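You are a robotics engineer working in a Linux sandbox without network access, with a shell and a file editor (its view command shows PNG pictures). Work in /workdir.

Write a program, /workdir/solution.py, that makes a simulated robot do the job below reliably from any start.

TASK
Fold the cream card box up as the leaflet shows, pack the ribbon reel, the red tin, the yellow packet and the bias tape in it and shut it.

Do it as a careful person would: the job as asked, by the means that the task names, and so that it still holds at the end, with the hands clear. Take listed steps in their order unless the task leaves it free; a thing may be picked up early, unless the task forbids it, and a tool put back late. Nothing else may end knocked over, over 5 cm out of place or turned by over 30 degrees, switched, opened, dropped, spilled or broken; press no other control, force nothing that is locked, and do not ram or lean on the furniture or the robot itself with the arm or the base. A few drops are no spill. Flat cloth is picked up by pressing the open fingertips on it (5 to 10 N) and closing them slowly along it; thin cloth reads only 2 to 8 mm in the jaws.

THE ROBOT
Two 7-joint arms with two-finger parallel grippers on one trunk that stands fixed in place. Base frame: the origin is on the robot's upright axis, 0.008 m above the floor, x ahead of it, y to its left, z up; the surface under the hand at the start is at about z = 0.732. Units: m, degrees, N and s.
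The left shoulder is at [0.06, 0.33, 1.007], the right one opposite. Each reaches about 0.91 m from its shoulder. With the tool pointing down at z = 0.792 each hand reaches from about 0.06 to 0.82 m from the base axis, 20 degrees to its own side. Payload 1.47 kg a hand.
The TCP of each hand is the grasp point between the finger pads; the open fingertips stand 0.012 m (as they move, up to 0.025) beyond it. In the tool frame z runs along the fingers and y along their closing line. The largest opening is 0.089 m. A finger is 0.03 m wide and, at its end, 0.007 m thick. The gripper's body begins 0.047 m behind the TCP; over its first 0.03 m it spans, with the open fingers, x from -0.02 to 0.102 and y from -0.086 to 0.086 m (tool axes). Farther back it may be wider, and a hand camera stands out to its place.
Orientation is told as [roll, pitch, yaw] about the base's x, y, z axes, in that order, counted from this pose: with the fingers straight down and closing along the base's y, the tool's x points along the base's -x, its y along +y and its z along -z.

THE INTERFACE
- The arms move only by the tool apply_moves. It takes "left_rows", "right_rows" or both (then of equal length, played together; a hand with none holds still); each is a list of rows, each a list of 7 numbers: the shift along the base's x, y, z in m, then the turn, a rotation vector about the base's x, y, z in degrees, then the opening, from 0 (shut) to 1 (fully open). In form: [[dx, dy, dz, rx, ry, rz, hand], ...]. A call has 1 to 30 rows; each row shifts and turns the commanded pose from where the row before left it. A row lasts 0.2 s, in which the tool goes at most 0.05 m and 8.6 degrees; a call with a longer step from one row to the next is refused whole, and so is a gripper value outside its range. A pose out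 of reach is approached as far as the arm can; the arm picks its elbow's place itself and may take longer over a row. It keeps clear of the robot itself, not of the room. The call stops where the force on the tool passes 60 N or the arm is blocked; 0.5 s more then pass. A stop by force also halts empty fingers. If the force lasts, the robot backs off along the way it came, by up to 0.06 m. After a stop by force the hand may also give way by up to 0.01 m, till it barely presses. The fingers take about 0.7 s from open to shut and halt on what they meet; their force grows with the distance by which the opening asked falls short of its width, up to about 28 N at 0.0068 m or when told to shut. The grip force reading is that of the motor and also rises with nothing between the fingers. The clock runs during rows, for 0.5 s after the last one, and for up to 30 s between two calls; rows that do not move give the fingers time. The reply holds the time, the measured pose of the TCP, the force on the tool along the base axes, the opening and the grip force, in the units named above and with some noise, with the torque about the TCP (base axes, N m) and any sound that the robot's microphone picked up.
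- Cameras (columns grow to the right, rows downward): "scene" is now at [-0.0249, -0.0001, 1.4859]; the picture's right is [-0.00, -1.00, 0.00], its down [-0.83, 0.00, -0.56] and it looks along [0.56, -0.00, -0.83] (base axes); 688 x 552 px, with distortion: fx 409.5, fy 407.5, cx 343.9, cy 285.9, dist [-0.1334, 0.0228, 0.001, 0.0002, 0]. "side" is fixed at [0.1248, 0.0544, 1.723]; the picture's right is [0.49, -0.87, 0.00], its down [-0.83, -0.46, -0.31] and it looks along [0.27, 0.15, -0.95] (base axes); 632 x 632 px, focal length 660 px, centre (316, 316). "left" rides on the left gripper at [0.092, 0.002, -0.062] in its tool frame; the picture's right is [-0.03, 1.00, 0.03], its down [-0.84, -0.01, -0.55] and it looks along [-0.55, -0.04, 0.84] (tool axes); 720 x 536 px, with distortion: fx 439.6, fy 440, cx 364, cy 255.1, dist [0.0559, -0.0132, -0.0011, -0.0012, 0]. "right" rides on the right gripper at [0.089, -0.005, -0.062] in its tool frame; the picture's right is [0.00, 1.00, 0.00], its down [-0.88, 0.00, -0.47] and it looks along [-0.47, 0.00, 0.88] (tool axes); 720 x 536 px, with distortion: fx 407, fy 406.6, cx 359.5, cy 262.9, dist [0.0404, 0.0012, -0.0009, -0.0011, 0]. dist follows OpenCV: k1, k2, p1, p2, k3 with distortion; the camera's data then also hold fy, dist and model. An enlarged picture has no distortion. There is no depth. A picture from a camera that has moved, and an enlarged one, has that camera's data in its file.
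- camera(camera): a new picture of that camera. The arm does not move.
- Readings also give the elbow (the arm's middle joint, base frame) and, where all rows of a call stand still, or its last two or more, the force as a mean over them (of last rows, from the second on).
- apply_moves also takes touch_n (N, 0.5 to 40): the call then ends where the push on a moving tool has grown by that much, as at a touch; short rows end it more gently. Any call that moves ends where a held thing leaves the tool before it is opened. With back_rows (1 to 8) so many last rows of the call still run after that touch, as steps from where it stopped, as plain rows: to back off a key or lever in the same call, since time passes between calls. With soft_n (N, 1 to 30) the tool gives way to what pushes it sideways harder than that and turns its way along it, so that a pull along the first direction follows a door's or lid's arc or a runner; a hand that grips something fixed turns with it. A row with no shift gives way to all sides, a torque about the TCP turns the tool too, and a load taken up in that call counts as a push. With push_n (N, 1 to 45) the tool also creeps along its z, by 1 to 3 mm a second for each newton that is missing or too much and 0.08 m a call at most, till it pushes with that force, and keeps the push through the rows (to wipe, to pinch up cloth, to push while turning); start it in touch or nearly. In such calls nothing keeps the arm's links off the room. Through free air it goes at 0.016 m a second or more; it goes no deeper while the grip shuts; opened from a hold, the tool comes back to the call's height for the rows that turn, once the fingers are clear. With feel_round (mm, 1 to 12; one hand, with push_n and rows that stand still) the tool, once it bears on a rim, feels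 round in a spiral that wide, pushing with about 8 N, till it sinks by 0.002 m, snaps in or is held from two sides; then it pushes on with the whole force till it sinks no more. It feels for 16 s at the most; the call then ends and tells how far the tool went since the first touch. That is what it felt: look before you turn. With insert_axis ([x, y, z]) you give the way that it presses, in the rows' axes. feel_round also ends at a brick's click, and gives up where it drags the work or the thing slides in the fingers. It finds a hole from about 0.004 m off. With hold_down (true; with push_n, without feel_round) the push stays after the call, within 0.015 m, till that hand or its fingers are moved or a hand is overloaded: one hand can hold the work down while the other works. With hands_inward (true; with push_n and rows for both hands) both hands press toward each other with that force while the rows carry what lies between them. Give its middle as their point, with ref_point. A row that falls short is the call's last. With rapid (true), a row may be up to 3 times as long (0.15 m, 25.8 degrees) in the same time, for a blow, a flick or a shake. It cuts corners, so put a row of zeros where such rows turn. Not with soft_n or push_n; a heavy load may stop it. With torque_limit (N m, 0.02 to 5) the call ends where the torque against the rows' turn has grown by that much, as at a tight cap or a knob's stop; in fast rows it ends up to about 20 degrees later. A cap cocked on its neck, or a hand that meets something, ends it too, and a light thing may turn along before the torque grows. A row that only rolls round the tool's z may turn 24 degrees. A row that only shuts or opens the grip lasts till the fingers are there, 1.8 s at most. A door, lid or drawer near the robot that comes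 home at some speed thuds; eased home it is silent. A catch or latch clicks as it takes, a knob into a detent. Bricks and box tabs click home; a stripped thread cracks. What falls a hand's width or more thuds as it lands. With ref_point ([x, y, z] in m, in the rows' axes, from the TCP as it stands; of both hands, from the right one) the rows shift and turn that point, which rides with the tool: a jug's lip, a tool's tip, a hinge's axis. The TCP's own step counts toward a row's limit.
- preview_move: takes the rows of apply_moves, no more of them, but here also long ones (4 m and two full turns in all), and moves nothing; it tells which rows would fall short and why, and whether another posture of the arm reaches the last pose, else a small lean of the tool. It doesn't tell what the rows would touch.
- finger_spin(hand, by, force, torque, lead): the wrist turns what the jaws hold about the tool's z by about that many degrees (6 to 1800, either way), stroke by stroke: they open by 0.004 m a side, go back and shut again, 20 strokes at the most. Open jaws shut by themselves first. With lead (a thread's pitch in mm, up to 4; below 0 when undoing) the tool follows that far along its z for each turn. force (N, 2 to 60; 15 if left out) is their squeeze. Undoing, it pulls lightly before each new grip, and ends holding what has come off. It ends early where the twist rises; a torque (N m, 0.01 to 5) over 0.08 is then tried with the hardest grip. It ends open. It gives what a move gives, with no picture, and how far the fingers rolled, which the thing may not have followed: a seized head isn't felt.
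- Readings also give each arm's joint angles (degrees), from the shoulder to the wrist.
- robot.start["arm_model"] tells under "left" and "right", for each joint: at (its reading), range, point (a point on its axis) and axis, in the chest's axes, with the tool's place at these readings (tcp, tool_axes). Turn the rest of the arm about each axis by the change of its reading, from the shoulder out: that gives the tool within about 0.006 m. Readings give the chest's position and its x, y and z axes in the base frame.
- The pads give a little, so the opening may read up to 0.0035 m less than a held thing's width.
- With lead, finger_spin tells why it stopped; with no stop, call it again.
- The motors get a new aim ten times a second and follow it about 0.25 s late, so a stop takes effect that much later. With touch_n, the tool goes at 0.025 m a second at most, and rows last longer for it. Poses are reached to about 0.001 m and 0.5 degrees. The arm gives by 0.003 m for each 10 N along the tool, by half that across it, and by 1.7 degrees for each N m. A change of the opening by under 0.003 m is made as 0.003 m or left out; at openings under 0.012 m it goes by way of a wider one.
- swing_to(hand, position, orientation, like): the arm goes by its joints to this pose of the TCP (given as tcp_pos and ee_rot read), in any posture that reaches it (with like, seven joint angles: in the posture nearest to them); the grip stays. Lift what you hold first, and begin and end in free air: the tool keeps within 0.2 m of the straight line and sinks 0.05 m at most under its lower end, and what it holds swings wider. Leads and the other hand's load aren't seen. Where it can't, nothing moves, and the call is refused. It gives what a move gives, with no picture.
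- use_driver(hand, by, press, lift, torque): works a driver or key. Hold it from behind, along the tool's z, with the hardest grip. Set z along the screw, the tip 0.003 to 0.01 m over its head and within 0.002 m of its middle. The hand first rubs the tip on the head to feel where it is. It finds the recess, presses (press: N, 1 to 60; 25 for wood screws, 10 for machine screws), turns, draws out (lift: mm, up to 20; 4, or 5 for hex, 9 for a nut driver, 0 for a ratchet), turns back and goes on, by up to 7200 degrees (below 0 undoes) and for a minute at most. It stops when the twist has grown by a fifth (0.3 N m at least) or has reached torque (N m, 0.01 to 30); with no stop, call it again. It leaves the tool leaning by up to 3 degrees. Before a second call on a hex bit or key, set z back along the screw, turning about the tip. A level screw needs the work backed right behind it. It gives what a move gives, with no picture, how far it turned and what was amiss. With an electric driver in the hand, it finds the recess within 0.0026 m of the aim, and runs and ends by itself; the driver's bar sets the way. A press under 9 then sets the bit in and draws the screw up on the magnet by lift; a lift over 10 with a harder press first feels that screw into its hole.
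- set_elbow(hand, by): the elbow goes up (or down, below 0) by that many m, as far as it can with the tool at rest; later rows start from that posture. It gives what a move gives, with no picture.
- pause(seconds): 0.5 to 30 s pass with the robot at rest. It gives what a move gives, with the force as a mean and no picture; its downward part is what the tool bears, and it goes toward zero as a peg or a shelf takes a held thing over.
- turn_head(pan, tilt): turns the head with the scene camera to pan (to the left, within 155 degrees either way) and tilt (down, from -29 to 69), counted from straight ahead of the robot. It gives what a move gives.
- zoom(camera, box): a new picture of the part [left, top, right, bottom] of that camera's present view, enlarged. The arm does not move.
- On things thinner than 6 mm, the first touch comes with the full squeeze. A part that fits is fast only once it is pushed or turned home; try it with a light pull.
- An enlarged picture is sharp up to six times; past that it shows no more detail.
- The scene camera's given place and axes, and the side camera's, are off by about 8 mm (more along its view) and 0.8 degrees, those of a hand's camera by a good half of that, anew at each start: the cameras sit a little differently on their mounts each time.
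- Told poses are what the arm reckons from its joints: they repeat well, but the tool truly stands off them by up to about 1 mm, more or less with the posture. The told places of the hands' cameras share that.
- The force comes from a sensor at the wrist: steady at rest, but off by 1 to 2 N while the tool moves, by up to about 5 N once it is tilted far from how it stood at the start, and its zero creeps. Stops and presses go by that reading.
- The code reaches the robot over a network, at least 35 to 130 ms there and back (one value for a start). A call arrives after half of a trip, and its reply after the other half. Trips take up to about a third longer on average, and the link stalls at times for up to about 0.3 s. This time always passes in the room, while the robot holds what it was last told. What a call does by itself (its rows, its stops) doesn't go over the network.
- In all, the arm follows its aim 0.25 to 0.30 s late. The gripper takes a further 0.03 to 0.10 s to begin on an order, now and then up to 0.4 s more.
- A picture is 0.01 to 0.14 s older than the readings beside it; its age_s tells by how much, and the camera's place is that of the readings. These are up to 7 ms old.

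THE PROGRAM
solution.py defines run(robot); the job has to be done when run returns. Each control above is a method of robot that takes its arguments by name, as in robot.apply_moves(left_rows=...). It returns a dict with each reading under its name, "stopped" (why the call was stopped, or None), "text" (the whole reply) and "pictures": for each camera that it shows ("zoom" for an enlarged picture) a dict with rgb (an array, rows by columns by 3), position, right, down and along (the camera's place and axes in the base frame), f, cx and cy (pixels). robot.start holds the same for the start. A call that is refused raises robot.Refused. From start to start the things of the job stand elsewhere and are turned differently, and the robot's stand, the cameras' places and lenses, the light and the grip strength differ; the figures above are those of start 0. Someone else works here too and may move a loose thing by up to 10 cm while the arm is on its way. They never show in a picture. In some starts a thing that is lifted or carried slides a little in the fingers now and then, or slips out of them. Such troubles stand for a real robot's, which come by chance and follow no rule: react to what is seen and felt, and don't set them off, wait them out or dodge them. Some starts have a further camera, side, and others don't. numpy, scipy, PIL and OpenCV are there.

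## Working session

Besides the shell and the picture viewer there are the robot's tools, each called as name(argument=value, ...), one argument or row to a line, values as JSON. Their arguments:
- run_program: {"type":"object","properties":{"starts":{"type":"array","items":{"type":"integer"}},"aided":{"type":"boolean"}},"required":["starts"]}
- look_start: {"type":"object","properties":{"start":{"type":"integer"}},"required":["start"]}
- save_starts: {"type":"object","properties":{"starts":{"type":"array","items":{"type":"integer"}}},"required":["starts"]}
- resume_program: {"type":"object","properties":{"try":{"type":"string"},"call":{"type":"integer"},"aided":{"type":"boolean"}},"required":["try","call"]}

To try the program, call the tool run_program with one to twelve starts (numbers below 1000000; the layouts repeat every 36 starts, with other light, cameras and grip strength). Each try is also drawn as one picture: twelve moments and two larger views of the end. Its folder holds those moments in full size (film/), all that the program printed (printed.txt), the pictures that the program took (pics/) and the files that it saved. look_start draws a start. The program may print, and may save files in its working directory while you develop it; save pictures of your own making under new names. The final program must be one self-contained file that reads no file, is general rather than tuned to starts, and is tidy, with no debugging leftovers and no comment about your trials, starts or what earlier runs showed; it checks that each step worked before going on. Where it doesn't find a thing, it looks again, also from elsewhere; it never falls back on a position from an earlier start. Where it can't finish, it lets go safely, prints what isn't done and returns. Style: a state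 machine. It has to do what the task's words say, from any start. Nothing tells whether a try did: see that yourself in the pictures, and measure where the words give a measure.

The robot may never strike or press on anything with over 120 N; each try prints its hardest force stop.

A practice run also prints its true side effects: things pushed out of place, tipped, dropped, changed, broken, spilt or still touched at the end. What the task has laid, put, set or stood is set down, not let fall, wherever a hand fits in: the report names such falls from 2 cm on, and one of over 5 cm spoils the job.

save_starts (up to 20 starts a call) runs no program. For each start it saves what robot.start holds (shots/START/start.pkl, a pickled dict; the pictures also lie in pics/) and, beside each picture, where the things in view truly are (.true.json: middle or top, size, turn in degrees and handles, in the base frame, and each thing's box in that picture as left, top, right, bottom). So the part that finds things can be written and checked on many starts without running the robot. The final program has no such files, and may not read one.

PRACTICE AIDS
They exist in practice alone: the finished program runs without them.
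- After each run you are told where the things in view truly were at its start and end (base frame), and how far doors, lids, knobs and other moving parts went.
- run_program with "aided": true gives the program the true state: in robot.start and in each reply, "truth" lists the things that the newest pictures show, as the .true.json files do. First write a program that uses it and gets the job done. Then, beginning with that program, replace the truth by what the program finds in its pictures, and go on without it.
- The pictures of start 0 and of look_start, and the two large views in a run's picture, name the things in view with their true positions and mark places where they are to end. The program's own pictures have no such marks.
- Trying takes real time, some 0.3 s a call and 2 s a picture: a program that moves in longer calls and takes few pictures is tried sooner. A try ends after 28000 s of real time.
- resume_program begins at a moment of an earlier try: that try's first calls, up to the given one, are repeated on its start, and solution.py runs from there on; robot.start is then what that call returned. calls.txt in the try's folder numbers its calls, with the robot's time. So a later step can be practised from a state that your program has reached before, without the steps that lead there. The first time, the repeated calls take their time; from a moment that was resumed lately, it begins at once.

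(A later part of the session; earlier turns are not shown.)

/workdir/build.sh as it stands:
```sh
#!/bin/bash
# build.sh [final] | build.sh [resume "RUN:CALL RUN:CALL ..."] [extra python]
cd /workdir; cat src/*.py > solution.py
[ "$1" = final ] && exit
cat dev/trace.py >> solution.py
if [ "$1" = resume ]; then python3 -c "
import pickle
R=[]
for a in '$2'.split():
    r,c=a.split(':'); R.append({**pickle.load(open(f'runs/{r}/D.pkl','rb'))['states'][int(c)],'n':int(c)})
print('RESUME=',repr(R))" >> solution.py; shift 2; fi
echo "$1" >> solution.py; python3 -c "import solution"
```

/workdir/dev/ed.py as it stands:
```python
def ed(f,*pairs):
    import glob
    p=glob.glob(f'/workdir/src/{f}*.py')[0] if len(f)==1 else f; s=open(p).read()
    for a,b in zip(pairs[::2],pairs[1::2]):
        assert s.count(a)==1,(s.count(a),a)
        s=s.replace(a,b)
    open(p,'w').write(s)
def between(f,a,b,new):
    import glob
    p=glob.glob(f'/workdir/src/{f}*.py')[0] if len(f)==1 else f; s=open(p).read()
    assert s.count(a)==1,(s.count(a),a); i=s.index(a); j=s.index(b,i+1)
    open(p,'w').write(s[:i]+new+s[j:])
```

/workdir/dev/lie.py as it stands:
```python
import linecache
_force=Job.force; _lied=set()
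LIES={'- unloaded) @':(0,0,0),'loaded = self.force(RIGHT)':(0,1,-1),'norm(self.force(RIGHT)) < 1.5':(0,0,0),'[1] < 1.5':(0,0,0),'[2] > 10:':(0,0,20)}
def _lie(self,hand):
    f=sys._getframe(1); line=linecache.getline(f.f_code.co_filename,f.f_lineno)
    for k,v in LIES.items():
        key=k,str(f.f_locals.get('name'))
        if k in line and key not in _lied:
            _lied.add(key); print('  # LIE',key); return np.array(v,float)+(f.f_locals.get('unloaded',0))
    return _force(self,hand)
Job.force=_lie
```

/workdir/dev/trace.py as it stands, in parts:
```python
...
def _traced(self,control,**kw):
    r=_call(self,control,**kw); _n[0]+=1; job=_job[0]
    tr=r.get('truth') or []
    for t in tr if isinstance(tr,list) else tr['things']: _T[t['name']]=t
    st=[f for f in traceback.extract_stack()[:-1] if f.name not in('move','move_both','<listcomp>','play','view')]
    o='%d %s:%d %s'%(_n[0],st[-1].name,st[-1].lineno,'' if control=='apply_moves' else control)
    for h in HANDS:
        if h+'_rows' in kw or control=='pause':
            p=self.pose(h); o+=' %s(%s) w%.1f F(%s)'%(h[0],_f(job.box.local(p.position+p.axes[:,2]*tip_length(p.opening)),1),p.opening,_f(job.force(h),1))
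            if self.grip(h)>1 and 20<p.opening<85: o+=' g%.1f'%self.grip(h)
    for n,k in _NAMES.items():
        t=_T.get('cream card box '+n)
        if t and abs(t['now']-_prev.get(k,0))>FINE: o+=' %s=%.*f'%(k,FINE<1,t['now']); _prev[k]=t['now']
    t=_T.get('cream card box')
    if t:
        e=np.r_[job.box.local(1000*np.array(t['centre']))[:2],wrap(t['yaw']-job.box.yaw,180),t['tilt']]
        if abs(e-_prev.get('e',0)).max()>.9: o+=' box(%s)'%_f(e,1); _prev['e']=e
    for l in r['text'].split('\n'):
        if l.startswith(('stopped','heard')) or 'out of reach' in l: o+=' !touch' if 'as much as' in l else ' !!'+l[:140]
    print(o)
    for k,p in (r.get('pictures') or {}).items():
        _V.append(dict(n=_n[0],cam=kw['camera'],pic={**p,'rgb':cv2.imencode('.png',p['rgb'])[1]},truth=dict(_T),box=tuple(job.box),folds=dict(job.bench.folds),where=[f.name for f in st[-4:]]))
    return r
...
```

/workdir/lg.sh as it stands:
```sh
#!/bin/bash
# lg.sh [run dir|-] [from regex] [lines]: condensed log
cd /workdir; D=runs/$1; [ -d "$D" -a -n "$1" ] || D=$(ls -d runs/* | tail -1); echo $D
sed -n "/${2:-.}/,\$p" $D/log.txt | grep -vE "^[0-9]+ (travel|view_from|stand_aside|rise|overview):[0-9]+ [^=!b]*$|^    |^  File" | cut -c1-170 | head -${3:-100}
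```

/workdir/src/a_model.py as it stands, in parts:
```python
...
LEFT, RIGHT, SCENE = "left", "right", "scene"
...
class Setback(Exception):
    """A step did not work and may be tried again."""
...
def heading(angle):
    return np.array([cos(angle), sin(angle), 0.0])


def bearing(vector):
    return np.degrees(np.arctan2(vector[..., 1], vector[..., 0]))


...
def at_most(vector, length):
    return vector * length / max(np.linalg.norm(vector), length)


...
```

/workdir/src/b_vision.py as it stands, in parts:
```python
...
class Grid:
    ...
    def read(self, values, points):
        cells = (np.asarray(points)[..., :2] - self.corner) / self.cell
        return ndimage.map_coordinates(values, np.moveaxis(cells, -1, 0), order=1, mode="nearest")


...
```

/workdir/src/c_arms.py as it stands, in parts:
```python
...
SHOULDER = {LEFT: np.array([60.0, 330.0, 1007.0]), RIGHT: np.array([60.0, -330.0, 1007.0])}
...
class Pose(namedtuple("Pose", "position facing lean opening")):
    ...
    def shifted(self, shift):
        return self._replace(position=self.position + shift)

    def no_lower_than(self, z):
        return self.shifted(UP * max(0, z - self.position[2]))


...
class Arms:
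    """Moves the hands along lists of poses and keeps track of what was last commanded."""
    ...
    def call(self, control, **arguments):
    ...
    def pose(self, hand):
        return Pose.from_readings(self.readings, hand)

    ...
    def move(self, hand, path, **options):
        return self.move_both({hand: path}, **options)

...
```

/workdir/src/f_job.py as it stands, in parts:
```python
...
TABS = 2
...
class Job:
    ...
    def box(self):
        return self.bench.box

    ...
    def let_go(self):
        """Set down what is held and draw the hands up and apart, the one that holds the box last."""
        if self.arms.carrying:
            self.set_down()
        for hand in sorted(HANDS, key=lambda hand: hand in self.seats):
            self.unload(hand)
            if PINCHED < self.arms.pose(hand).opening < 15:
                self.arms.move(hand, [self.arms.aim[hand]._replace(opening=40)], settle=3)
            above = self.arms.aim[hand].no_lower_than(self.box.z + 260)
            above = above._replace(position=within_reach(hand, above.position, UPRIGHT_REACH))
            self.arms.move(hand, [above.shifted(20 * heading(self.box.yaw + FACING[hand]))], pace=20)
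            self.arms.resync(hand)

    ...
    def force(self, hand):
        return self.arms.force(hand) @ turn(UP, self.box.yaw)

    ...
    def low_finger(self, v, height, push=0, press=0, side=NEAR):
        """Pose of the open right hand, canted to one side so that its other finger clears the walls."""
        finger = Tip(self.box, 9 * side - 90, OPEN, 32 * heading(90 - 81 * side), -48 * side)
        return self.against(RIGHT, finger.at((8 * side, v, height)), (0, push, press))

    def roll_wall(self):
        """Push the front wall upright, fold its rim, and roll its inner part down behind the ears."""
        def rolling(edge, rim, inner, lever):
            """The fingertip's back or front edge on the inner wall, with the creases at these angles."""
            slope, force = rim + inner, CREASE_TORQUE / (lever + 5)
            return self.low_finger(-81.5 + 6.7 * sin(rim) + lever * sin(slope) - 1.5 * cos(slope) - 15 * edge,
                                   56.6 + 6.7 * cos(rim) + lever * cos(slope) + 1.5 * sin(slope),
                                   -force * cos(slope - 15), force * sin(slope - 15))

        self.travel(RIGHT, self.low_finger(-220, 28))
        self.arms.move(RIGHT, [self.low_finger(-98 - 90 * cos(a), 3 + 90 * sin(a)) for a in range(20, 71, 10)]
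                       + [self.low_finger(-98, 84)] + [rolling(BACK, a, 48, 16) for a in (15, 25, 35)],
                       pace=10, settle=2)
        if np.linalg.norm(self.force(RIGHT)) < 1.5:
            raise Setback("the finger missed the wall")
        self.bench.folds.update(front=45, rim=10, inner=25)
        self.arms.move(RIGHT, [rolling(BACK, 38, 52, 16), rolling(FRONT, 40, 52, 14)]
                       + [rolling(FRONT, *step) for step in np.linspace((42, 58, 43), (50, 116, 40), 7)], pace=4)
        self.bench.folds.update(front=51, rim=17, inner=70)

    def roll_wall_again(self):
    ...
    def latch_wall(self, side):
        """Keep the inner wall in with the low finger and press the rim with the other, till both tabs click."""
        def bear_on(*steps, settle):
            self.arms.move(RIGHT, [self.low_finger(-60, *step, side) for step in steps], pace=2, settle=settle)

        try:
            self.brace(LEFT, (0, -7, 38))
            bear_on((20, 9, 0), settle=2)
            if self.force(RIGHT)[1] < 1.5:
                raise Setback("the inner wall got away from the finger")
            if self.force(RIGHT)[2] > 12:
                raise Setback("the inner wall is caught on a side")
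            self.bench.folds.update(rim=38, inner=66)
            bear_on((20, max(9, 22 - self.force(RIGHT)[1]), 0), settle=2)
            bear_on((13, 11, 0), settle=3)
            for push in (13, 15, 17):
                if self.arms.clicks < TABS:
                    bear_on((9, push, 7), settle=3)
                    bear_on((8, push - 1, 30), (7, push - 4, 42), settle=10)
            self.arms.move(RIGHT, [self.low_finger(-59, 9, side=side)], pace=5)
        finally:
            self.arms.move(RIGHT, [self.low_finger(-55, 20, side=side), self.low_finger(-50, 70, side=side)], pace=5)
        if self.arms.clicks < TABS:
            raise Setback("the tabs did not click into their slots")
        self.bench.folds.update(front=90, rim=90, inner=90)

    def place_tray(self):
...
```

```bash
cd /workdir; df -h /workdir /tmp | cat; free -m; du -sh runs; ls runs/183_start1164 runs/183_start1156; tail -2 runs/183_start1164/log.txt | cut -c1-150; tail -2 runs/183_start1156/log.txt | cut -c1-150; ./lg.sh 183_start1162 "got away" 75 | grep -v "bear:\|hold:\|head_view\|unload\|sight_box" | cut -c1-170 | head -40
```

```text
Filesystem      Size  Used Avail Use% Mounted on
/dev/vda        252G   18G   65G  22% /
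/dev/vda        252G   18G   65G  22% /
               total        used        free      shared  buff/cache   available
Mem:            3984         404        3396          13         465        3580
Swap:              0           0           0
14G	runs
runs/183_start1156:
log.txt
pics
printed.txt
solution.py

runs/183_start1164:
log.txt
pics
printed.txt
solution.py
606 view_from:886 camera
  # items  packet(187,-293|54x36 e1)
  # sight_box 485.3,-21.0,730.6,5.7 n110 share 0.59 doubt 1.1 err(0.6,-0.1,-0.7)
576 travel:701  r(-0.4,-67.0,110.7) w0.0 F(-0.2,0.4,0.2) box(0.6,-0.1,-0.7,0.0)
runs/183_start1162
Setback in rolling the inner wall into its slots: the inner wall got away from the finger.
321 let_go:1139  r(32.9,-76.8,249.1) w88.8 F(1.1,0.4,0.8) F=51 I=63
323 let_go:1139  l(-0.8,66.0,236.7) w0.0 F(-0.1,-0.2,-0.7) T=37
== inner_wall call 327 t 646.6
328 travel:701  r(-0.2,-130.0,178.8) w88.8 F(0.7,0.9,0.4) box(0.0,-0.9,0.1,0.0)
338 travel:705  r(-0.5,-108.4,46.2) w88.8 F(0.4,1.9,-0.7) F=49
340 roll_wall_again:1402  r(-0.8,-64.7,49.3) w47.6 F(1.1,0.5,-0.8) EFr=91 EFl=99 F=77 box(1.8,6.3,0.7,0.0)
341 roll_wall_again:1402  r(-0.8,-64.7,49.3) w47.6 F(0.9,0.4,-1.3)
342 roll_wall_again:1403  r(-0.2,-74.6,23.3) w16.0 F(0.5,6.8,5.0) EFr=90 EFl=90 F=90 T=54 I=117 box(2.5,2.2,0.7,0.0) !!stopped in row 16 (right hand): the held thing left
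343 take_stop:674 pause l(-0.7,49.7,7.9) w0.0 F(-1.3,0.4,3.6) r(-0.6,-74.0,23.3) w16.4 F(1.7,0.3,0.6) box(2.6,3.2,-0.3,0.0)
344 take_stop:682  l(-0.7,50.1,7.4) w0.0 F(0.6,-0.8,45.9)
345 roll_wall_again:1403  r(-0.8,-74.1,23.4) w16.4 F(1.1,2.2,1.0)
346 roll_wall_again:1405  r(-28.4,-85.7,45.8) w88.1 F(2.9,7.3,-0.8) T=62 box(1.3,-0.7,-0.3,0.0)
347 roll_wall_again:1405  r(-28.6,-85.7,45.8) w88.1 F(2.9,7.8,-0.5) !!right hand out of reach, approached as far as the arm can: row 1 (row 1: the arm is stretched; short
349 bear_on:1411  r(-31.2,-68.1,46.5) w88.1 F(3.1,13.8,-0.4) box(0.2,-1.6,-1.3,0.0)
350 bear_on:1411  r(-31.3,-68.1,46.5) w88.1 F(2.7,13.3,0.0)
351 bear_on:1411  r(-29.5,-67.7,42.6) w88.3 F(3.0,14.1,5.5)
352 bear_on:1411  r(-29.4,-68.9,36.8) w89.2 F(4.0,17.5,6.2) box(-1.9,-3.5,-2.3,0.0)
353 bear_on:1411  r(-30.4,-69.5,33.3) w89.2 F(6.3,14.4,37.0) T=88 I=92 !!heard: click, click
354 latch_wall:1427  r(-32.7,-67.5,35.8) w87.2 F(-0.1,2.8,2.0) Sr=90
355 latch_wall:1429  r(-35.8,-62.6,67.4) w86.4 F(-0.1,1.4,0.2) box(-1.8,-2.5,-2.3,0.0) !!right hand out of reach, approached as far as the arm can: row 9 (row 9: the arm 
Setback in rolling the inner wall into its slots: the right hand could not get there.
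356 let_go:1139  r(-37.4,-68.4,113.0) w86.4 F(-0.1,1.4,0.4) !!right hand out of reach, approached as far as the arm can: row 3 (row 3: the arm is stretched; short by 0.01
Setback in rolling the inner wall into its slots: the right hand could not get there.
357 let_go:1139  r(-37.9,-71.6,132.0) w86.4 F(-0.1,1.5,0.2) !!right hand out of reach, approached as far as the arm can: row 2 (row 2: the arm is stretched; short by 0.02
Setback in rolling the inner wall into its slots: the right hand could not get there.
358 let_go:1139  r(-40.2,-76.5,150.9) w86.4 F(-0.2,1.7,0.2) !!right hand out of reach, approached as far as the arm can: row 2 (row 2: the arm is stretched; short by 0.02
Setback in rolling the inner wall into its slots: the right hand could not get there.
Not done: rolling the inner wall into its slots; bringing the lid within reach; folding up the lid's wings; folding up the lid's flap; folding up the back wall and the li
359 let_go:1139  r(-41.0,-79.5,162.5) w86.4 F(-0.4,1.4,0.2) !!right hand out of reach, approached as far as the arm can: row 1 (row 1: the arm is stretched; short by 0.00
END Sr=90 Sl=91 EFr=90 EFl=90 EBr=91 EBl=92 F=90 T=87 I=92 B=0 L=-0 Wr=0 Wl=0 Fl=0
```

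```bash
cd /workdir && grep -E "roll_wall|bear_on|latch_wall|Setback in roll|let_go.* [FTI]=" runs/183_start1164/log.txt | tail -n +1 | cut -c1-150 | head -40; sed -n 10,75p src/c_arms.py | grep -v "^$" | head -5; grep -n "def move_both" -A62 src/c_arms.py
```

```text
281 roll_wall:1378  r(30.9,-81.4,89.7) w88.8 F(-1.9,-1.0,4.8) F=90 T=13 I=36
282 roll_wall:1384  r(31.2,-43.8,51.4) w89.6 F(1.1,6.7,1.6) EFr=89 F=86 T=66 I=78 box(-0.2,3.9,0.4,0.0)
283 roll_wall:1384  r(32.2,-56.3,45.6) w88.8 F(2.9,4.6,0.4) F=89 T=71 I=100
286 bear_on:1411  r(32.4,-61.8,45.9) w89.2 F(2.2,13.7,2.0) I=110 box(-1.2,3.9,0.4,0.0)
287 latch_wall:1429  r(31.3,-55.4,94.3) w88.8 F(0.1,0.5,0.2) F=55 T=42 I=66 box(-1.2,3.9,-0.6,0.0)
Setback in rolling the inner wall into its slots: the inner wall got away from the finger.
288 let_go:1139  r(31.4,-75.3,248.8) w88.8 F(0.1,0.5,0.0) F=51 T=38 I=61
308 roll_wall_again:1402  r(1.3,-52.9,56.0) w47.2 F(0.1,-0.9,-0.8) EFr=95 EFl=95 F=76 box(1.0,19.9,0.2,0.0) !!stopped in row 26 (left hand): the force
Setback in rolling the inner wall into its slots: the move was stopped: stopped in row 26 (left hand): the force on the tool passed its limit at 60 N 
310 let_go:1139  r(0.7,-71.8,239.9) w46.8 F(-0.0,0.4,0.7) F=51
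329 roll_wall_again:1402  r(2.8,-49.2,56.7) w47.2 F(0.1,-0.7,0.2) EFr=94 EFl=94 F=79 box(0.7,20.3,0.6,0.0) !!stopped in row 26 (left hand): the force 
Setback in rolling the inner wall into its slots: the move was stopped: stopped in row 26 (left hand): the force on the tool passed its limit at 60 N 
331 let_go:1139  r(2.7,-68.5,240.8) w47.2 F(0.0,0.6,1.3) F=51
350 roll_wall_again:1402  r(3.3,-54.1,56.1) w46.8 F(0.1,-0.2,0.2) Sr=89 Sl=90 EFr=95 EFl=94 F=69 box(0.6,25.1,0.2,0.0) !!stopped in row 26 (left hand)
Setback in rolling the inner wall into its slots: the move was stopped: stopped in row 26 (left hand): the force on the tool passed its limit at 60 N 
352 let_go:1139  r(3.3,-74.9,240.0) w46.8 F(0.2,0.5,0.7) F=52
371 roll_wall_again:1402  r(-0.1,-63.4,48.6) w46.8 F(-0.4,-1.5,2.3) g1.2 F=81 box(1.0,4.4,0.5,0.0)
372 roll_wall_again:1402  r(-0.1,-63.5,48.6) w46.8 F(-0.3,-1.3,2.2)
373 roll_wall_again:1403  r(-0.5,-74.0,23.0) w16.4 F(-0.3,2.8,1.0) EFr=90 F=90 T=61 I=112
374 roll_wall_again:1405  r(-28.5,-83.5,45.9) w88.4 F(0.3,8.1,-1.5) T=64 I=116 box(-0.1,1.4,-0.5,0.0)
375 roll_wall_again:1405  r(-29.8,-66.7,46.5) w88.8 F(4.2,9.0,-2.8) box(-1.1,1.4,-0.5,0.0)
377 bear_on:1411  r(-30.3,-65.4,46.3) w88.4 F(3.2,13.1,-0.6)
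378 bear_on:1411  r(-30.4,-65.5,46.3) w88.4 F(2.9,12.8,-0.6) box(-1.1,0.4,-0.5,0.0)
379 bear_on:1411  r(-28.9,-65.2,43.0) w88.8 F(2.4,12.0,5.6)
380 bear_on:1411  r(-26.6,-65.0,37.5) w89.6 F(5.5,16.0,7.2) T=66 I=114
381 bear_on:1411  r(-26.8,-64.7,33.8) w89.6 F(11.3,16.2,32.9) T=88 I=92 !!heard: click, click
382 latch_wall:1427  r(-30.1,-64.2,36.9) w88.4 F(2.6,3.1,3.2) box(-1.1,0.4,-1.5,0.0)
383 latch_wall:1429  r(-32.6,-55.6,94.9) w87.2 F(-0.0,-0.1,0.3)
MAX_OFFSET = 35
MAX_TWIST = 158
MAX_ROWS = 30
def tip_length(opening):
    """How far the fingertips stand beyond the TCP; the fingers swing on links."""
164:    def move_both(self, paths, pace=40, swivel=8, settle=0, **options):
165-        """Play the hands' paths together, then stand for some rows.  True if a touch ended it."""
166-        tracks = {hand: self.track(hand, path, pace, swivel) for hand, path in paths.items()}
167-        count = max(map(len, tracks.values())) + settle
168-        tracks = {hand: track + track[-1:] * (count - len(track)) for hand, track in tracks.items()}
169-        rows = {hand + "_rows": self.rows(hand, track[:MAX_ROWS]) for hand, track in tracks.items()}
170-        reply = self.call("apply_moves", **rows, **options)
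171-        stop = re.search(r"stopped in row (\d+)", reply["text"])
172-        played = min(count, int(stop[1]) if stop else MAX_ROWS)
173-        self.aim.update({hand: track[played - 1] for hand, track in tracks.items()})
174-        if reply["stopped"]:
175-            if self.take_stop(reply, list(paths)):
176-                return True
177-            played = min(played, count - 1)
178-        elif "out of reach" in reply["text"]:
179-            self.take_shortfall(paths)
180-        rest = {hand: track[played:] for hand, track in tracks.items()}
181-        return played < count and self.move_both(rest, pace, swivel, **options)
182-
183-    def move(self, hand, path, **options):
184-        return self.move_both({hand: path}, **options)
185-
186-    def take_stop(self, reply, moving):
187-        """A stop resets the commanded poses, and so also ends the other hand's press."""
188-        slack = {hand: [self.aim[hand]] for hand in HANDS if hand not in moving and self.lag(hand) > 8}
189-        if slack:
190-            self.call("pause", seconds=0.5)
191-            slack = {hand: path for hand, path in slack.items() if self.force(hand)[2] < 12}
192-        for hand in moving + list(slack):
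193-            self.resync(hand)
194-        touched = "as much as was asked" in reply["text"]
195-        if not touched and (self.carrying or "held thing left" not in reply["text"]):
196-            raise Setback(f"the move was stopped: {reply['stopped']}")
197-        if slack:
198-            self.move_both(slack, pace=5)
199-        return touched
200-
201-    def take_shortfall(self, moving):
202-        short = [hand for hand in moving if self.lag(hand) > 15]
203-        for hand in moving:
204-            self.resync(hand)
205-        if short:
206-            raise Setback(f"the {short[0]} hand could not get there")
207-
208-    def lag(self, hand):
209-        return np.linalg.norm(self.pose(hand).position - self.aim[hand].position)
210-
211-    def rise(self, hand, z):
212-        self.move(hand, [self.aim[hand].no_lower_than(z)])
213-
214-    def travel(self, hand, goal, z):
215-        """Go up to height z, across, and down to a goal in free air."""
216-        above = goal.no_lower_than(z)
217-        self.move(hand, [self.aim[hand].no_lower_than(z)] * 2 + [above], settle=1)
218-        if self.lag(hand) > 1.5:
219-            self.resync(hand)
220-        if np.linalg.norm(goal.position - self.aim[hand].position) > 0.1:
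221-            self.move(hand, [goal], pace=20)
222-
223-    def stand_aside(self, hand):
224-        """Swing the hand beside its shoulder, out of the head's view and with the elbow up.
225-
226-        A swing strays from the straight line, so a low hand first draws up and away from the work.
```

```bash
cd /workdir; grep "^==" runs/183_start1164/log.txt | tail -1; grep "^==" runs/183_start1156/log.txt | tail -1; ls -l --time-style=full-iso runs/183_start11{64,56,62}/{solution.py,log.txt} | awk '{print $7,$9}'; grep -n "def within_reach" -A8 src/c_arms.py; sed -n 223,250p src/c_arms.py; grep -n "^class Tip" -A28 src/c_arms.py
cat > dev/fine.py <<'E'
_mv=Arms.move
def _finemove(self,hand,path,**o):
    if sys._getframe(1).f_code.co_name=='roll_wall_again' and len(path)==9:
        for p in path:
            _mv(self,hand,[p],**o); self.call('pause',seconds=0.5)
        return
    return _mv(self,hand,path,**o)
Arms.move=_finemove
for R in RESUME:
    if R['folds']['inner']<45: R['folds'].update(front=51,rim=17,inner=70)
STOP='place_tray'
E
./build.sh resume "182_start1164:250 183_start1162:327" "$(cat dev/fine.py)"
```

```text
== pack call 594 t 1153.5
== shut call 573 t 1191.9
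18:38:51.209861111 runs/183_start1156/log.txt
18:21:34.933316029 runs/183_start1156/solution.py
18:32:33.069590262 runs/183_start1162/log.txt
18:21:36.940259865 runs/183_start1162/solution.py
18:38:51.297606215 runs/183_start1164/log.txt
18:21:35.142190699 runs/183_start1164/solution.py
31:def within_reach(hand, position, reach):
32-    """The position, drawn toward the shoulder if it is too far off."""
33-    arm = (position - SHOULDER[hand]) * (1, 1, 0)
34-    return position - arm * max(0, 1 - reach / span(arm))
35-
36-
37-class Pose(namedtuple("Pose", "position facing lean opening")):
38-    """A TCP pose.  The hand's camera is on the side that it faces; lean is a
39-    level vector, in degrees, toward which the wrist leans over the fingers."""
    def stand_aside(self, hand):
        """Swing the hand beside its shoulder, out of the head's view and with the elbow up.

        A swing strays from the straight line, so a low hand first draws up and away from the work.
        """
        side, aim = np.sign(SHOULDER[hand][1]), self.aim[hand]
        aside = np.array([280, 470 * side, 1020])
        if aim.position[2] < aside[2] - 40:
            away = aim.shifted(at_most(aside - aim.position, 150)).no_lower_than(aside[2])
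            with contextlib.suppress(Setback):
                self.move(hand, [aim.no_lower_than(TABLE_Z + 150), away], pace=30)
        self.call("swing_to", hand=hand, position=(aside / 1000).tolist(),
                  orientation=[0, 0, -90 * side], like=[-33, -44, 0, 145, 0, 79, 57])
        self.resync(hand)
60:class Tip(namedtuple("Tip", "frame facing opening lean aside", defaults=(SHUT, UPRIGHT, 0.0))):
61-    """A spot level with the fingertips, aside along the closing line, guided in some frame."""
62-
63-    def at(self, point, **changes):
64-        tip = self._replace(**changes)
65-        pose = Pose(tip.frame.point(point), tip.frame.yaw + tip.facing,
66-                    tip.frame.vector(tip.lean), tip.opening)
67-        return pose.shifted(-pose.axes @ (0, tip.aside, tip_length(tip.opening)))
68-
69-    def where(self, pose):
70-        return self.frame.local(pose.position + pose.axes @ (0, self.aside, tip_length(self.opening)))
71-
72-
73-class Arms:
74-    """Moves the hands along lists of poses and keeps track of what was last commanded."""
75-
76-    def __init__(self, robot):
77-        self.robot, self.start = robot, robot.start
78-        self.readings = dict(robot.start)
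79-        self.aim = {hand: self.pose(hand) for hand in HANDS}
80-        self.carrying = False
81-        self.clicks = self.cracks = 0
82-
83-    def call(self, control, **arguments):
84-        try:
85-            reply = getattr(self.robot, control)(**arguments)
86-        except self.robot.Refused as refusal:
87-            raise Setback(f"{control} was refused: {refusal}") from refusal
88-        self.readings.update(reply)
```

resume_program(
  try="182_start1164",
  call=250,
  aided=true,
)

```text
start 1164: the program ran to its end; ended at 538 s after 49 calls; force stops 1, the hardest at 166 N; side effects: none; picture: runs/184_start1164/film.png
truly, at the start (base frame, m): cream card box middle [0.416, 0.115, 0.733], turned -1.0 degrees; ribbon reel middle [0.551, -0.164, 0.741], turned -68.0 degrees; cream card box inside top [0.416, 0.117, 0.734], turned -1.0 degrees; red tin middle [0.431, -0.237, 0.74], turned -45.0 degrees; yellow packet middle [0.578, -0.232, 0.74], turned -11.0 degrees; bias tape middle [0.377, -0.128, 0.74], turned 127.0 degrees; cream card box right side middle [0.529, 0.113, 0.733], turned to -0.0 degrees (shut 90.0, open 0.0); cream card box front wall middle [0.414, 0.007, 0.733], turned to -0.0 degrees (shut 90.0, open 0.0); cream card box right front ear middle [0.527, 0.006, 0.733], turned to -0.0 degrees (shut 90.0, open 0.0); cream card box wall top middle [0.413, -0.023, 0.733], turned to -0.0 degrees (shut 90.0, open 0.0); leaflet middle [0.707, 0.089, 0.864], turned -92.0 degrees; cream card box inner wall middle [0.413, -0.052, 0.733], turned to -0.0 degrees (shut 90.0, open 0.0); cream card box back wall middle [0.418, 0.224, 0.733], turned to -0.0 degrees (shut 90.0, open 0.0); cream card box left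 side middle [0.303, 0.118, 0.733], turned to -0.0 degrees (shut 90.0, open 0.0); cream card box right back ear middle [0.531, 0.221, 0.733], turned to 0.0 degrees (shut 90.0, open 0.0); cream card box left front ear middle [0.301, 0.01, 0.733], turned to -0.0 degrees (shut 90.0, open 0.0)
truly, at the end (base frame, m): cream card box middle [0.411, 0.086, 0.733], turned -4.0 degrees; ribbon reel middle [0.551, -0.164, 0.741], turned -68.0 degrees; cream card box inside top [0.412, 0.087, 0.734], turned -4.0 degrees; red tin middle [0.431, -0.237, 0.74], turned -45.0 degrees; yellow packet middle [0.578, -0.232, 0.74], turned -11.0 degrees; bias tape middle [0.364, -0.17, 0.74], turned 118.0 degrees; cream card box inner wall middle [0.405, -0.009, 0.795], turned to 72.5 degrees (shut 90.0, open 0.0); cream card box wall top middle [0.404, -0.03, 0.778], turned to 22.2 degrees (shut 90.0, open 0.0); cream card box front wall middle [0.405, -0.012, 0.754], turned to 51.6 degrees (shut 90.0, open 0.0); cream card box right front ear middle [0.463, 0.003, 0.759], turned to 89.2 degrees (shut 90.0, open 0.0); cream card box left front ear middle [0.35, 0.011, 0.758], turned to 89.5 degrees (shut 90.0, open 0.0); cream card box right side middle [0.497, 0.08, 0.759], turned to 90.8 degrees (shut 90.0, open 0.0); cream card box left side middle [0.326, 0.091, 0.759], turned to 91.5 degrees (shut 90.0, open 0.0); cream card box lid flap middle [0.432, 0.395, 0.736], turned to -0.0 degrees (shut 90.0, open 0.0); cream card box left lid wing middle [0.324, 0.307, 0.735], turned to 0.2 degrees (shut 90.0, open 0.0); cream card box lid middle [0.426, 0.296, 0.735], turned to -0.7 degrees (shut 90.0, open 0.0)
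truly, parts that move: cream card box right side turns from 90 (shut) to 0 (open) degrees: -0 at the start, -0 to 153.8 on the way, 90.8 at the end; cream card box front wall turns from 90 (shut) to 0 (open) degrees: -0 at the start, -0 to 90.7 on the way, 51.6 at the end; cream card box right front ear turns from 90 (shut) to 0 (open) degrees: -0 at the start, -54.9 to 172 on the way, 89.2 at the end; cream card box wall top turns from 90 (shut) to 0 (open) degrees: -0 at the start, -0 to 44.9 on the way, 22.2 at the end; cream card box inner wall turns from 90 (shut) to 0 (open) degrees: -0 at the start, -0 to 127.4 on the way, 72.5 at the end; cream card box back wall turns from 90 (shut) to 0 (open) degrees: -0 at the start, -0 to 1.4 on the way, 1.4 at the end; cream card box left side turns from 90 (shut) to 0 (open) degrees: -0 at the start, -0 to 153.9 on the way, 91.5 at the end; cream card box right back ear turns from 90 (shut) to 0 (open) degrees: 0 at the start, -54.9 to 172 on the way, 90.6 at the end
```

```bash
cd /workdir && ./lg.sh - "travel:705" 80 | grep -v "bear:\|hold:\|head_view\|unload\|sight_box\|_finemove:[0-9]*  r([^=]*$" | cut -c1-160 | head -32
```

```text
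runs/184_start1164
```

```bash
cd /workdir; ./lg.sh 184_start1164 "_finemove" 80 | grep -v "bear:\|hold:\|head_view\|unload\|sight_box\|_finemove:[0-9]*  r([^=!]*$" | cut -c1-165 | head -36; grep -o "stopped in.*" runs/184_start1164/log.txt
```

```text
runs/184_start1164
328 _finemove:1882  r(-0.7,-130.3,177.8) w88.8 F(-0.1,0.1,0.2) Sr=91 Sl=92 EFr=89 EFl=90 EBr=91 EBl=90 F=52 T=22 I=72 box(-120.1,-27.7,-7.9,0.0)
Setback in rolling the inner wall into its slots: the box is not where it was.
334 _finemove:1882  l(-149.5,441.9,250.5) w0.0 F(-0.2,-0.8,0.1)
== inner_wall call 339 t 498.0
Setback in rolling the inner wall into its slots: the box is not where it was.
344 _finemove:1882  l(-183.4,439.8,250.8) w0.0 F(-0.1,-0.7,0.0)
== inner_wall call 349 t 508.4
Setback in rolling the inner wall into its slots: the box is not where it was.
354 _finemove:1882  l(-183.8,439.1,250.7) w0.0 F(-0.2,-1.0,0.2)
== inner_wall call 359 t 518.6
Setback in rolling the inner wall into its slots: the box is not where it was.
364 _finemove:1882  l(-184.6,440.4,250.8) w0.0 F(-0.3,-0.7,0.0)
== inner_wall call 369 t 528.9
Setback in rolling the inner wall into its slots: the box is not where it was.
Not done: rolling the inner wall into its slots; bringing the lid within reach; folding up the lid's wings; folding up the lid's flap; folding up the back wall and t
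375 _finemove:1882  l(-184.0,439.5,250.8) w0.0 F(-0.2,-0.8,0.0)
END Sr=91 Sl=92 EFr=89 EFl=90 EBr=91 EBl=90 F=52 T=22 I=72 B=1 L=-1 Wr=0 Wl=0 Fl=-0
```

View /workdir/runs/184_start1164/film.png

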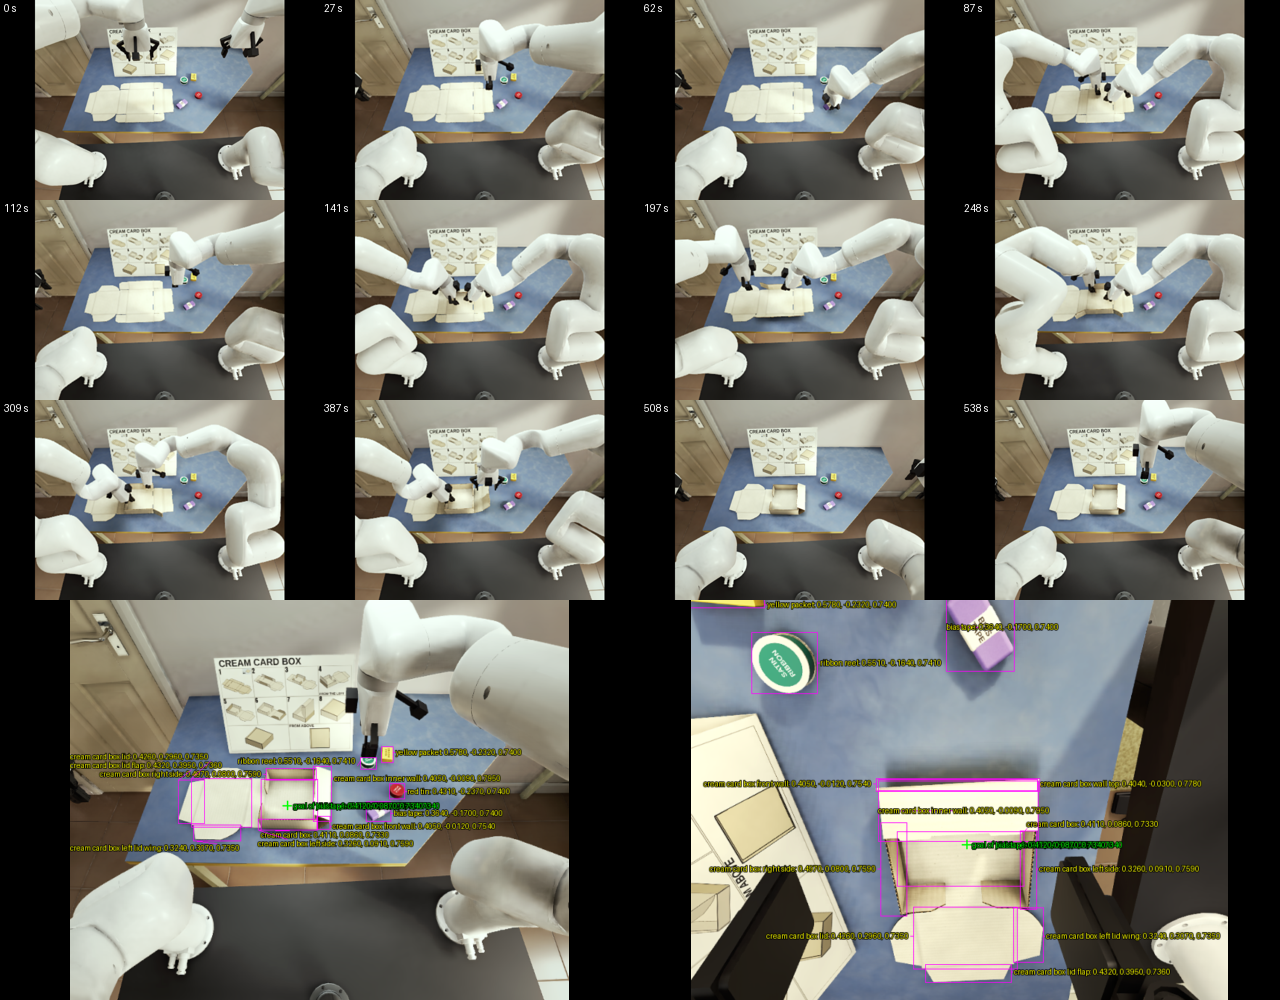

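```bash
cd /workdir && head -3 runs/184_start1164/calls.txt; grep -vE "s (apply_moves|camera|zoom|swing_to|pause)$" runs/184_start1164/calls.txt runs/182_start1164/calls.txt | head; paste <(awk '{print $1,$2,$4}' runs/182_start1164/calls.txt) <(awk '{print $2}' runs/184_start1164/calls.txt) | awk 'NR>1{d=($4-p4)-($2-p2); if ((d>0.45||d<-0.45)&&$1<=250) print $1,$3,"orig",$2-p2,"replay",$4-p4} {p2=$2;p4=$4}'; cat runs/184_start1164/printed.txt | head -5; sed -n 88,163p src/c_arms.py
```

```text
1 4.8 s swing_to
2 9.5 s swing_to
3 9.6 s camera
67 apply_moves orig 2.1 replay 1.4
75 apply_moves orig 1.1 replay 1.9
102 apply_moves orig 2.8 replay 3.5
111 apply_moves orig 2.3 replay 3.1
141 apply_moves orig 1.8 replay 2.5
149 apply_moves orig 1.7 replay 2.3
160 apply_moves orig 2.2 replay 1.3
164 apply_moves orig 2.3 replay 1.5
167 apply_moves orig 2.8 replay 2.3
190 apply_moves orig 4.8 replay 4.1
196 apply_moves orig 2.2 replay 1.4
218 apply_moves orig 4.8 replay 3.9
225 apply_moves orig 2.2 replay 1.4
245 apply_moves orig 1 replay 1.7
247 swing_to orig 1.6 replay 0.8
        self.readings.update(reply)
        for hand in HANDS:
            if hand + "_mean force" in reply:
                self.readings[hand + "_force"] = reply[hand + "_mean force"]
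        self.clicks += str(reply.get("heard")).count("click")
        self.cracks += str(reply.get("heard")).count("crack")
        return reply

    def pose(self, hand):
        return Pose.from_readings(self.readings, hand)

    def force(self, hand):
        return np.array(self.readings[hand + "_force"])

    def grip(self, hand):
        return self.readings[hand + "_grasp_force"]

    def compliance(self, hand):
        """How far the hand gives way to a force, in mm/N, in the arm's present posture."""
        model = self.start["arm_model"][hand]
        turns = np.subtract(self.readings[hand + "_joint angles"], model["at"])
        frame, origin, joints = np.array(self.start["chest axes"]).T, np.zeros(3), []
        for axis, point, angle in zip(model["axis"], 1000 * np.array(model["point"]), turns):
            pivot = origin + frame @ point
            joints.append((frame @ axis, pivot))
            frame = frame @ turn(axis, angle)
            origin = pivot - frame @ point
        tcp = origin + frame @ model["tcp"] * 1000
        jacobian = np.array([np.cross(axis, tcp - pivot) for axis, pivot in joints])
        along = self.pose(hand).axes[:, 2]
        return (jacobian.T * JOINT_GIVE) @ jacobian + TOOL_GIVE * (np.eye(3) + np.outer(along, along))

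    def against(self, hand, pose, force):
        """What to command so that the hand stands at the pose while that force acts on it."""
        return pose.shifted(-self.compliance(hand) @ force)

    def bear(self, hand, force):
        """Correct the aim of a hand that presses on something, till it feels that force or slides."""
        start = self.pose(hand).position
        for _ in range(5):
            missing = force - self.force(hand)
            if np.linalg.norm(missing) < 2.5 or span(self.pose(hand).position - start) > 1.5:
                return
            goal = self.against(hand, self.aim[hand], at_most(missing, 20))
            offset = goal.position - self.pose(hand).position
            goal = goal.shifted(at_most(offset, MAX_OFFSET) - offset)
            if np.linalg.norm(goal.position - self.aim[hand].position) < 0.3:
                return
            self.move(hand, [goal], pace=5, settle=2)

    def resync(self, hand):
        self.aim[hand] = self.pose(hand)._replace(opening=self.aim[hand].opening)

    def track(self, hand, path, pace, swivel):
        """One pose for each row; turns go the way round that the wrist allows."""
        poses = [self.aim[hand]]
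        for goal in path:
            start = poses[-1]
            shift, tilt = goal.position - start.position, goal.lean - start.lean
            spin = wrap(goal.facing - start.facing)
            if abs(spin) > 30:
                twist = (wrist_twist(hand, goal.position, goal.facing)
                         - wrist_twist(hand, start.position, start.facing))
                spin = twist + wrap(spin - twist)
            rows = max(np.linalg.norm(shift) / pace, np.hypot(spin, span(tilt)) / swivel)
            for share in np.linspace(0, 1, max(1, int(np.ceil(rows - 1e-6))) + 1)[1:]:
                poses.append(Pose(start.position + share * shift, start.facing + share * spin,
                                  start.lean + share * tilt, goal.opening))
        return poses[1:]

    def rows(self, hand, poses):
        return [[*((b.position - a.position) / 1000).tolist(),
                 *Rotation.from_matrix(b.axes @ a.axes.T).as_rotvec(degrees=True).tolist(),
                 float(np.clip(b.opening / OPEN, 0, 1))]
                for a, b in zip([self.aim[hand]] + poses, poses)]
```

```bash
cd /workdir && python3 - <<'E'
exec(open('/workdir/dev/ed.py').read())
ed('c','''    def travel(self, hand, goal, z):
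''','''    def work_free(self, hand, z):
        """Draw a hand slowly up to height z, giving way to whatever bears on it."""
        for _ in range(4):
            eased = self.pose(hand).shifted(at_most(self.force(hand) * (1, 1, 0), 6))
            self.move(hand, [eased._replace(opening=self.aim[hand].opening)], pace=5, settle=1)
            if not self.move(hand, [unstretched(hand, self.aim[hand]).no_lower_than(z)], pace=5, swivel=2, touch_n=8):
                return
        raise Setback(f"the {hand} hand is caught")

    def travel(self, hand, goal, z):
''')
ed('c','''class Pose(namedtuple''','''def unstretched(hand, pose):
    """The pose without any lean away from the shoulder, which costs reach."""
    away = heading(bearing(pose.position - SHOULDER[hand]))
    return pose._replace(lean=pose.lean - max(0, pose.lean @ away) * away)


class Pose(namedtuple''')
ed('f','''            above = self.arms.aim[hand].no_lower_than(self.box.z + 260)
''','''            self.arms.work_free(hand, self.box.z + 110)
            above = self.arms.aim[hand].no_lower_than(self.box.z + 260)
''')
ed('f','''            self.arms.move(RIGHT, [self.low_finger(-59, 9, side=side)], pace=5)
        finally:
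            self.arms.move(RIGHT, [self.low_finger(-55, 20, side=side), self.low_finger(-50, 70, side=side)], pace=5)
        if self.arms.clicks < TABS:
            raise Setback("the tabs did not click into their slots")
        self.bench.folds.update(front=90, rim=90, inner=90)
''','''            self.arms.move(RIGHT, [self.low_finger(-59, 9, side=side)], pace=5)
            if self.arms.clicks < TABS:
                raise Setback("the tabs did not click into their slots")
            self.bench.folds.update(front=90, rim=90, inner=90)
        finally:
            self.arms.move(RIGHT, [self.low_finger(-55, 20, side=side), self.low_finger(-50, 70, side=side)], pace=5)
''')
ed('f','''        self.bench.folds.update(front=51, rim=17, inner=70)
''','''        self.bench.folds.update(front=51, rim=30, inner=66)
''')
ed('f','''            self.bench.folds.update(rim=38, inner=66)
''','''            self.bench.folds["rim"] = 38
''')
E
sed -i '/^for R in RESUME/,+1d' dev/fine.py; sed -i "s/'move','move_both',/'move','move_both','_finemove',/" dev/trace.py
./build.sh "$(cat dev/fine.py dev/lie.py)
LIES={'[1] < 1.5':(0,0,0)}"
```

```text
(no output)
```

run_program(
  starts=[1164,1162],
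  aided=true,
)

```text
start 1164: the program ran to its end; ended at 607 s after 326 calls; force stops 3, the hardest at 62 N; side effects: none; picture: runs/185_start1164/film.png
truly, at the start (base frame, m): cream card box middle [0.416, 0.115, 0.733], turned -1.0 degrees; ribbon reel middle [0.551, -0.164, 0.741], turned -68.0 degrees; cream card box inside top [0.416, 0.117, 0.734], turned -1.0 degrees; red tin middle [0.431, -0.237, 0.74], turned -45.0 degrees; yellow packet middle [0.578, -0.232, 0.74], turned -11.0 degrees; bias tape middle [0.377, -0.128, 0.74], turned 127.0 degrees; cream card box right side middle [0.529, 0.113, 0.733], turned to -0.0 degrees (shut 90.0, open 0.0); cream card box front wall middle [0.414, 0.007, 0.733], turned to -0.0 degrees (shut 90.0, open 0.0); cream card box right front ear middle [0.527, 0.006, 0.733], turned to -0.0 degrees (shut 90.0, open 0.0); cream card box wall top middle [0.413, -0.023, 0.733], turned to -0.0 degrees (shut 90.0, open 0.0); leaflet middle [0.707, 0.089, 0.864], turned -92.0 degrees; cream card box inner wall middle [0.413, -0.052, 0.733], turned to -0.0 degrees (shut 90.0, open 0.0); cream card box back wall middle [0.418, 0.224, 0.733], turned to -0.0 degrees (shut 90.0, open 0.0); cream card box left side middle [0.303, 0.118, 0.733], turned to -0.0 degrees (shut 90.0, open 0.0); cream card box right back ear middle [0.531, 0.221, 0.733], turned to 0.0 degrees (shut 90.0, open 0.0); cream card box left front ear middle [0.301, 0.01, 0.733], turned to -0.0 degrees (shut 90.0, open 0.0)
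truly, at the end (base frame, m): cream card box middle [0.421, 0.167, 0.733], turned -1.0 degrees; ribbon reel middle [0.551, -0.164, 0.741], turned -68.0 degrees; cream card box inside top [0.421, 0.168, 0.734], turned -1.0 degrees; red tin middle [0.431, -0.237, 0.74], turned -45.0 degrees; yellow packet middle [0.578, -0.232, 0.74], turned -11.0 degrees; bias tape middle [0.365, -0.17, 0.74], turned 118.0 degrees; cream card box wall top middle [0.42, 0.088, 0.786], turned to 85.5 degrees (shut 90.0, open 0.0); cream card box inner wall middle [0.42, 0.092, 0.76], turned to 93.7 degrees (shut 90.0, open 0.0); cream card box front wall middle [0.42, 0.085, 0.759], turned to 89.5 degrees (shut 90.0, open 0.0); cream card box left front ear middle [0.363, 0.089, 0.759], turned to 89.6 degrees (shut 90.0, open 0.0); cream card box left side middle [0.334, 0.168, 0.759], turned to 89.4 degrees (shut 90.0, open 0.0); cream card box right front ear middle [0.477, 0.087, 0.759], turned to 89.6 degrees (shut 90.0, open 0.0); cream card box right side middle [0.508, 0.165, 0.759], turned to 89.4 degrees (shut 90.0, open 0.0); cream card box left back ear middle [0.364, 0.241, 0.759], turned to 98.9 degrees (shut 90.0, open 0.0); cream card box lid middle [0.424, 0.378, 0.733], turned to -0.0 degrees (shut 90.0, open 0.0); cream card box right back ear middle [0.48, 0.24, 0.759], turned to 97.7 degrees (shut 90.0, open 0.0)
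truly, parts that move: cream card box right side turns from 90 (shut) to 0 (open) degrees: -0 at the start, -0 to 149.3 on the way, 89.4 at the end; cream card box front wall turns from 90 (shut) to 0 (open) degrees: -0 at the start, -0 to 90.6 on the way, 89.5 at the end; cream card box right front ear turns from 90 (shut) to 0 (open) degrees: -0 at the start, -38 to 172 on the way, 89.6 at the end; cream card box wall top turns from 90 (shut) to 0 (open) degrees: -0 at the start, -0 to 87.3 on the way, 85.5 at the end; cream card box inner wall turns from 90 (shut) to 0 (open) degrees: -0 at the start, -0 to 132.4 on the way, 93.7 at the end; cream card box back wall turns from 90 (shut) to 0 (open) degrees: -0 at the start, -0 to 0.3 on the way, 0 at the end; cream card box left side turns from 90 (shut) to 0 (open) degrees: -0 at the start, -0 to 148.4 on the way, 89.4 at the end; cream card box right back ear turns from 90 (shut) to 0 (open) degrees: 0 at the start, -37.9 to 172 on the way, 97.7 at the end

start 1162: the program ran to its end; ended at 487 s after 236 calls; force stops 0; side effects: none; picture: runs/185_start1162/film.png
truly, at the start (base frame, m): cream card box middle [0.545, 0.136, 0.747], turned 18.0 degrees; ribbon reel middle [0.525, -0.153, 0.756], turned -79.0 degrees; cream card box inside top [0.545, 0.137, 0.748], turned 18.0 degrees; red tin middle [0.72, -0.007, 0.754], turned 127.0 degrees; yellow packet middle [0.461, -0.083, 0.754], turned 128.0 degrees; bias tape middle [0.592, -0.175, 0.755], turned -145.0 degrees; cream card box left back ear middle [0.404, 0.202, 0.747], turned to 0.0 degrees (shut 90.0, open 0.0); cream card box left lid wing middle [0.381, 0.307, 0.747], turned to 0.0 degrees (shut 90.0, open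 0.0); cream card box back wall middle [0.511, 0.238, 0.747], turned to -0.0 degrees (shut 90.0, open 0.0); cream card box left side middle [0.438, 0.1, 0.747], turned to -0.0 degrees (shut 90.0, open 0.0); cream card box lid middle [0.479, 0.336, 0.747], turned to 0.0 degrees (shut 90.0, open 0.0); cream card box right back ear middle [0.619, 0.273, 0.747], turned to 0.0 degrees (shut 90.0, open 0.0); cream card box lid flap middle [0.448, 0.429, 0.747], turned to 0.0 degrees (shut 90.0, open 0.0); cream card box left front ear middle [0.472, -0.002, 0.747], turned to -0.0 degrees (shut 90.0, open 0.0); cream card box right lid wing middle [0.575, 0.372, 0.747], turned to 0.0 degrees (shut 90.0, open 0.0); cream card box inner wall middle [0.598, -0.023, 0.747], turned to -0.0 degrees (shut 90.0, open 0.0)
truly, at the end (base frame, m): cream card box middle [0.53, 0.106, 0.747], turned 2.0 degrees; ribbon reel middle [0.525, -0.153, 0.756], turned -79.0 degrees; cream card box inside top [0.53, 0.108, 0.748], turned 2.0 degrees; red tin middle [0.682, -0.135, 0.754], turned 127.0 degrees; yellow packet middle [0.445, -0.164, 0.754], turned 113.0 degrees; bias tape middle [0.592, -0.175, 0.755], turned -145.0 degrees; cream card box wall top middle [0.533, 0.027, 0.8], turned to 88.1 degrees (shut 90.0, open 0.0); cream card box inner wall middle [0.533, 0.031, 0.774], turned to 91.1 degrees (shut 90.0, open 0.0); cream card box front wall middle [0.533, 0.024, 0.773], turned to 89.5 degrees (shut 90.0, open 0.0); cream card box left front ear middle [0.476, 0.025, 0.774], turned to 89.6 degrees (shut 90.0, open 0.0); cream card box left side middle [0.443, 0.102, 0.773], turned to 89.6 degrees (shut 90.0, open 0.0); cream card box right front ear middle [0.59, 0.03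, 0.773], turned to 89.6 degrees (shut 90.0, open 0.0); cream card box right side middle [0.616, 0.11, 0.773], turned to 89.7 degrees (shut 90.0, open 0.0); cream card box lid middle [0.521, 0.317, 0.747], turned to 0.0 degrees (shut 90.0, open 0.0); cream card box left back ear middle [0.469, 0.181, 0.774], turned to 91.0 degrees (shut 90.0, open 0.0); cream card box right back ear middle [0.584, 0.186, 0.773], turned to 91.4 degrees (shut 90.0, open 0.0)
truly, parts that move: cream card box left back ear turns from 90 (shut) to 0 (open) degrees: 0 at the start, -30.4 to 172 on the way, 91 at the end; cream card box left lid wing turns from 90 (shut) to 0 (open) degrees: 0 at the start, 0 to 0 on the way, 0 at the end; cream card box back wall turns from 90 (shut) to 0 (open) degrees: -0 at the start, -0 to -0 on the way, 0 at the end; cream card box left side turns from 90 (shut) to 0 (open) degrees: -0 at the start, -0.1 to 147.4 on the way, 89.6 at the end; cream card box lid turns from 90 (shut) to 0 (open) degrees: 0 at the start, 0 to 0 on the way, 0 at the end; cream card box right back ear turns from 90 (shut) to 0 (open) degrees: 0 at the start, -30.7 to 172 on the way, 91.4 at the end; cream card box lid flap turns from 90 (shut) to 0 (open) degrees: 0 at the start, 0 to 0 on the way, 0 at the end; cream card box left front ear turns from 90 (shut) to 0 (open) degrees: -0 at the start, -30.5 to 172 on the way, 89.6 at the end
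```

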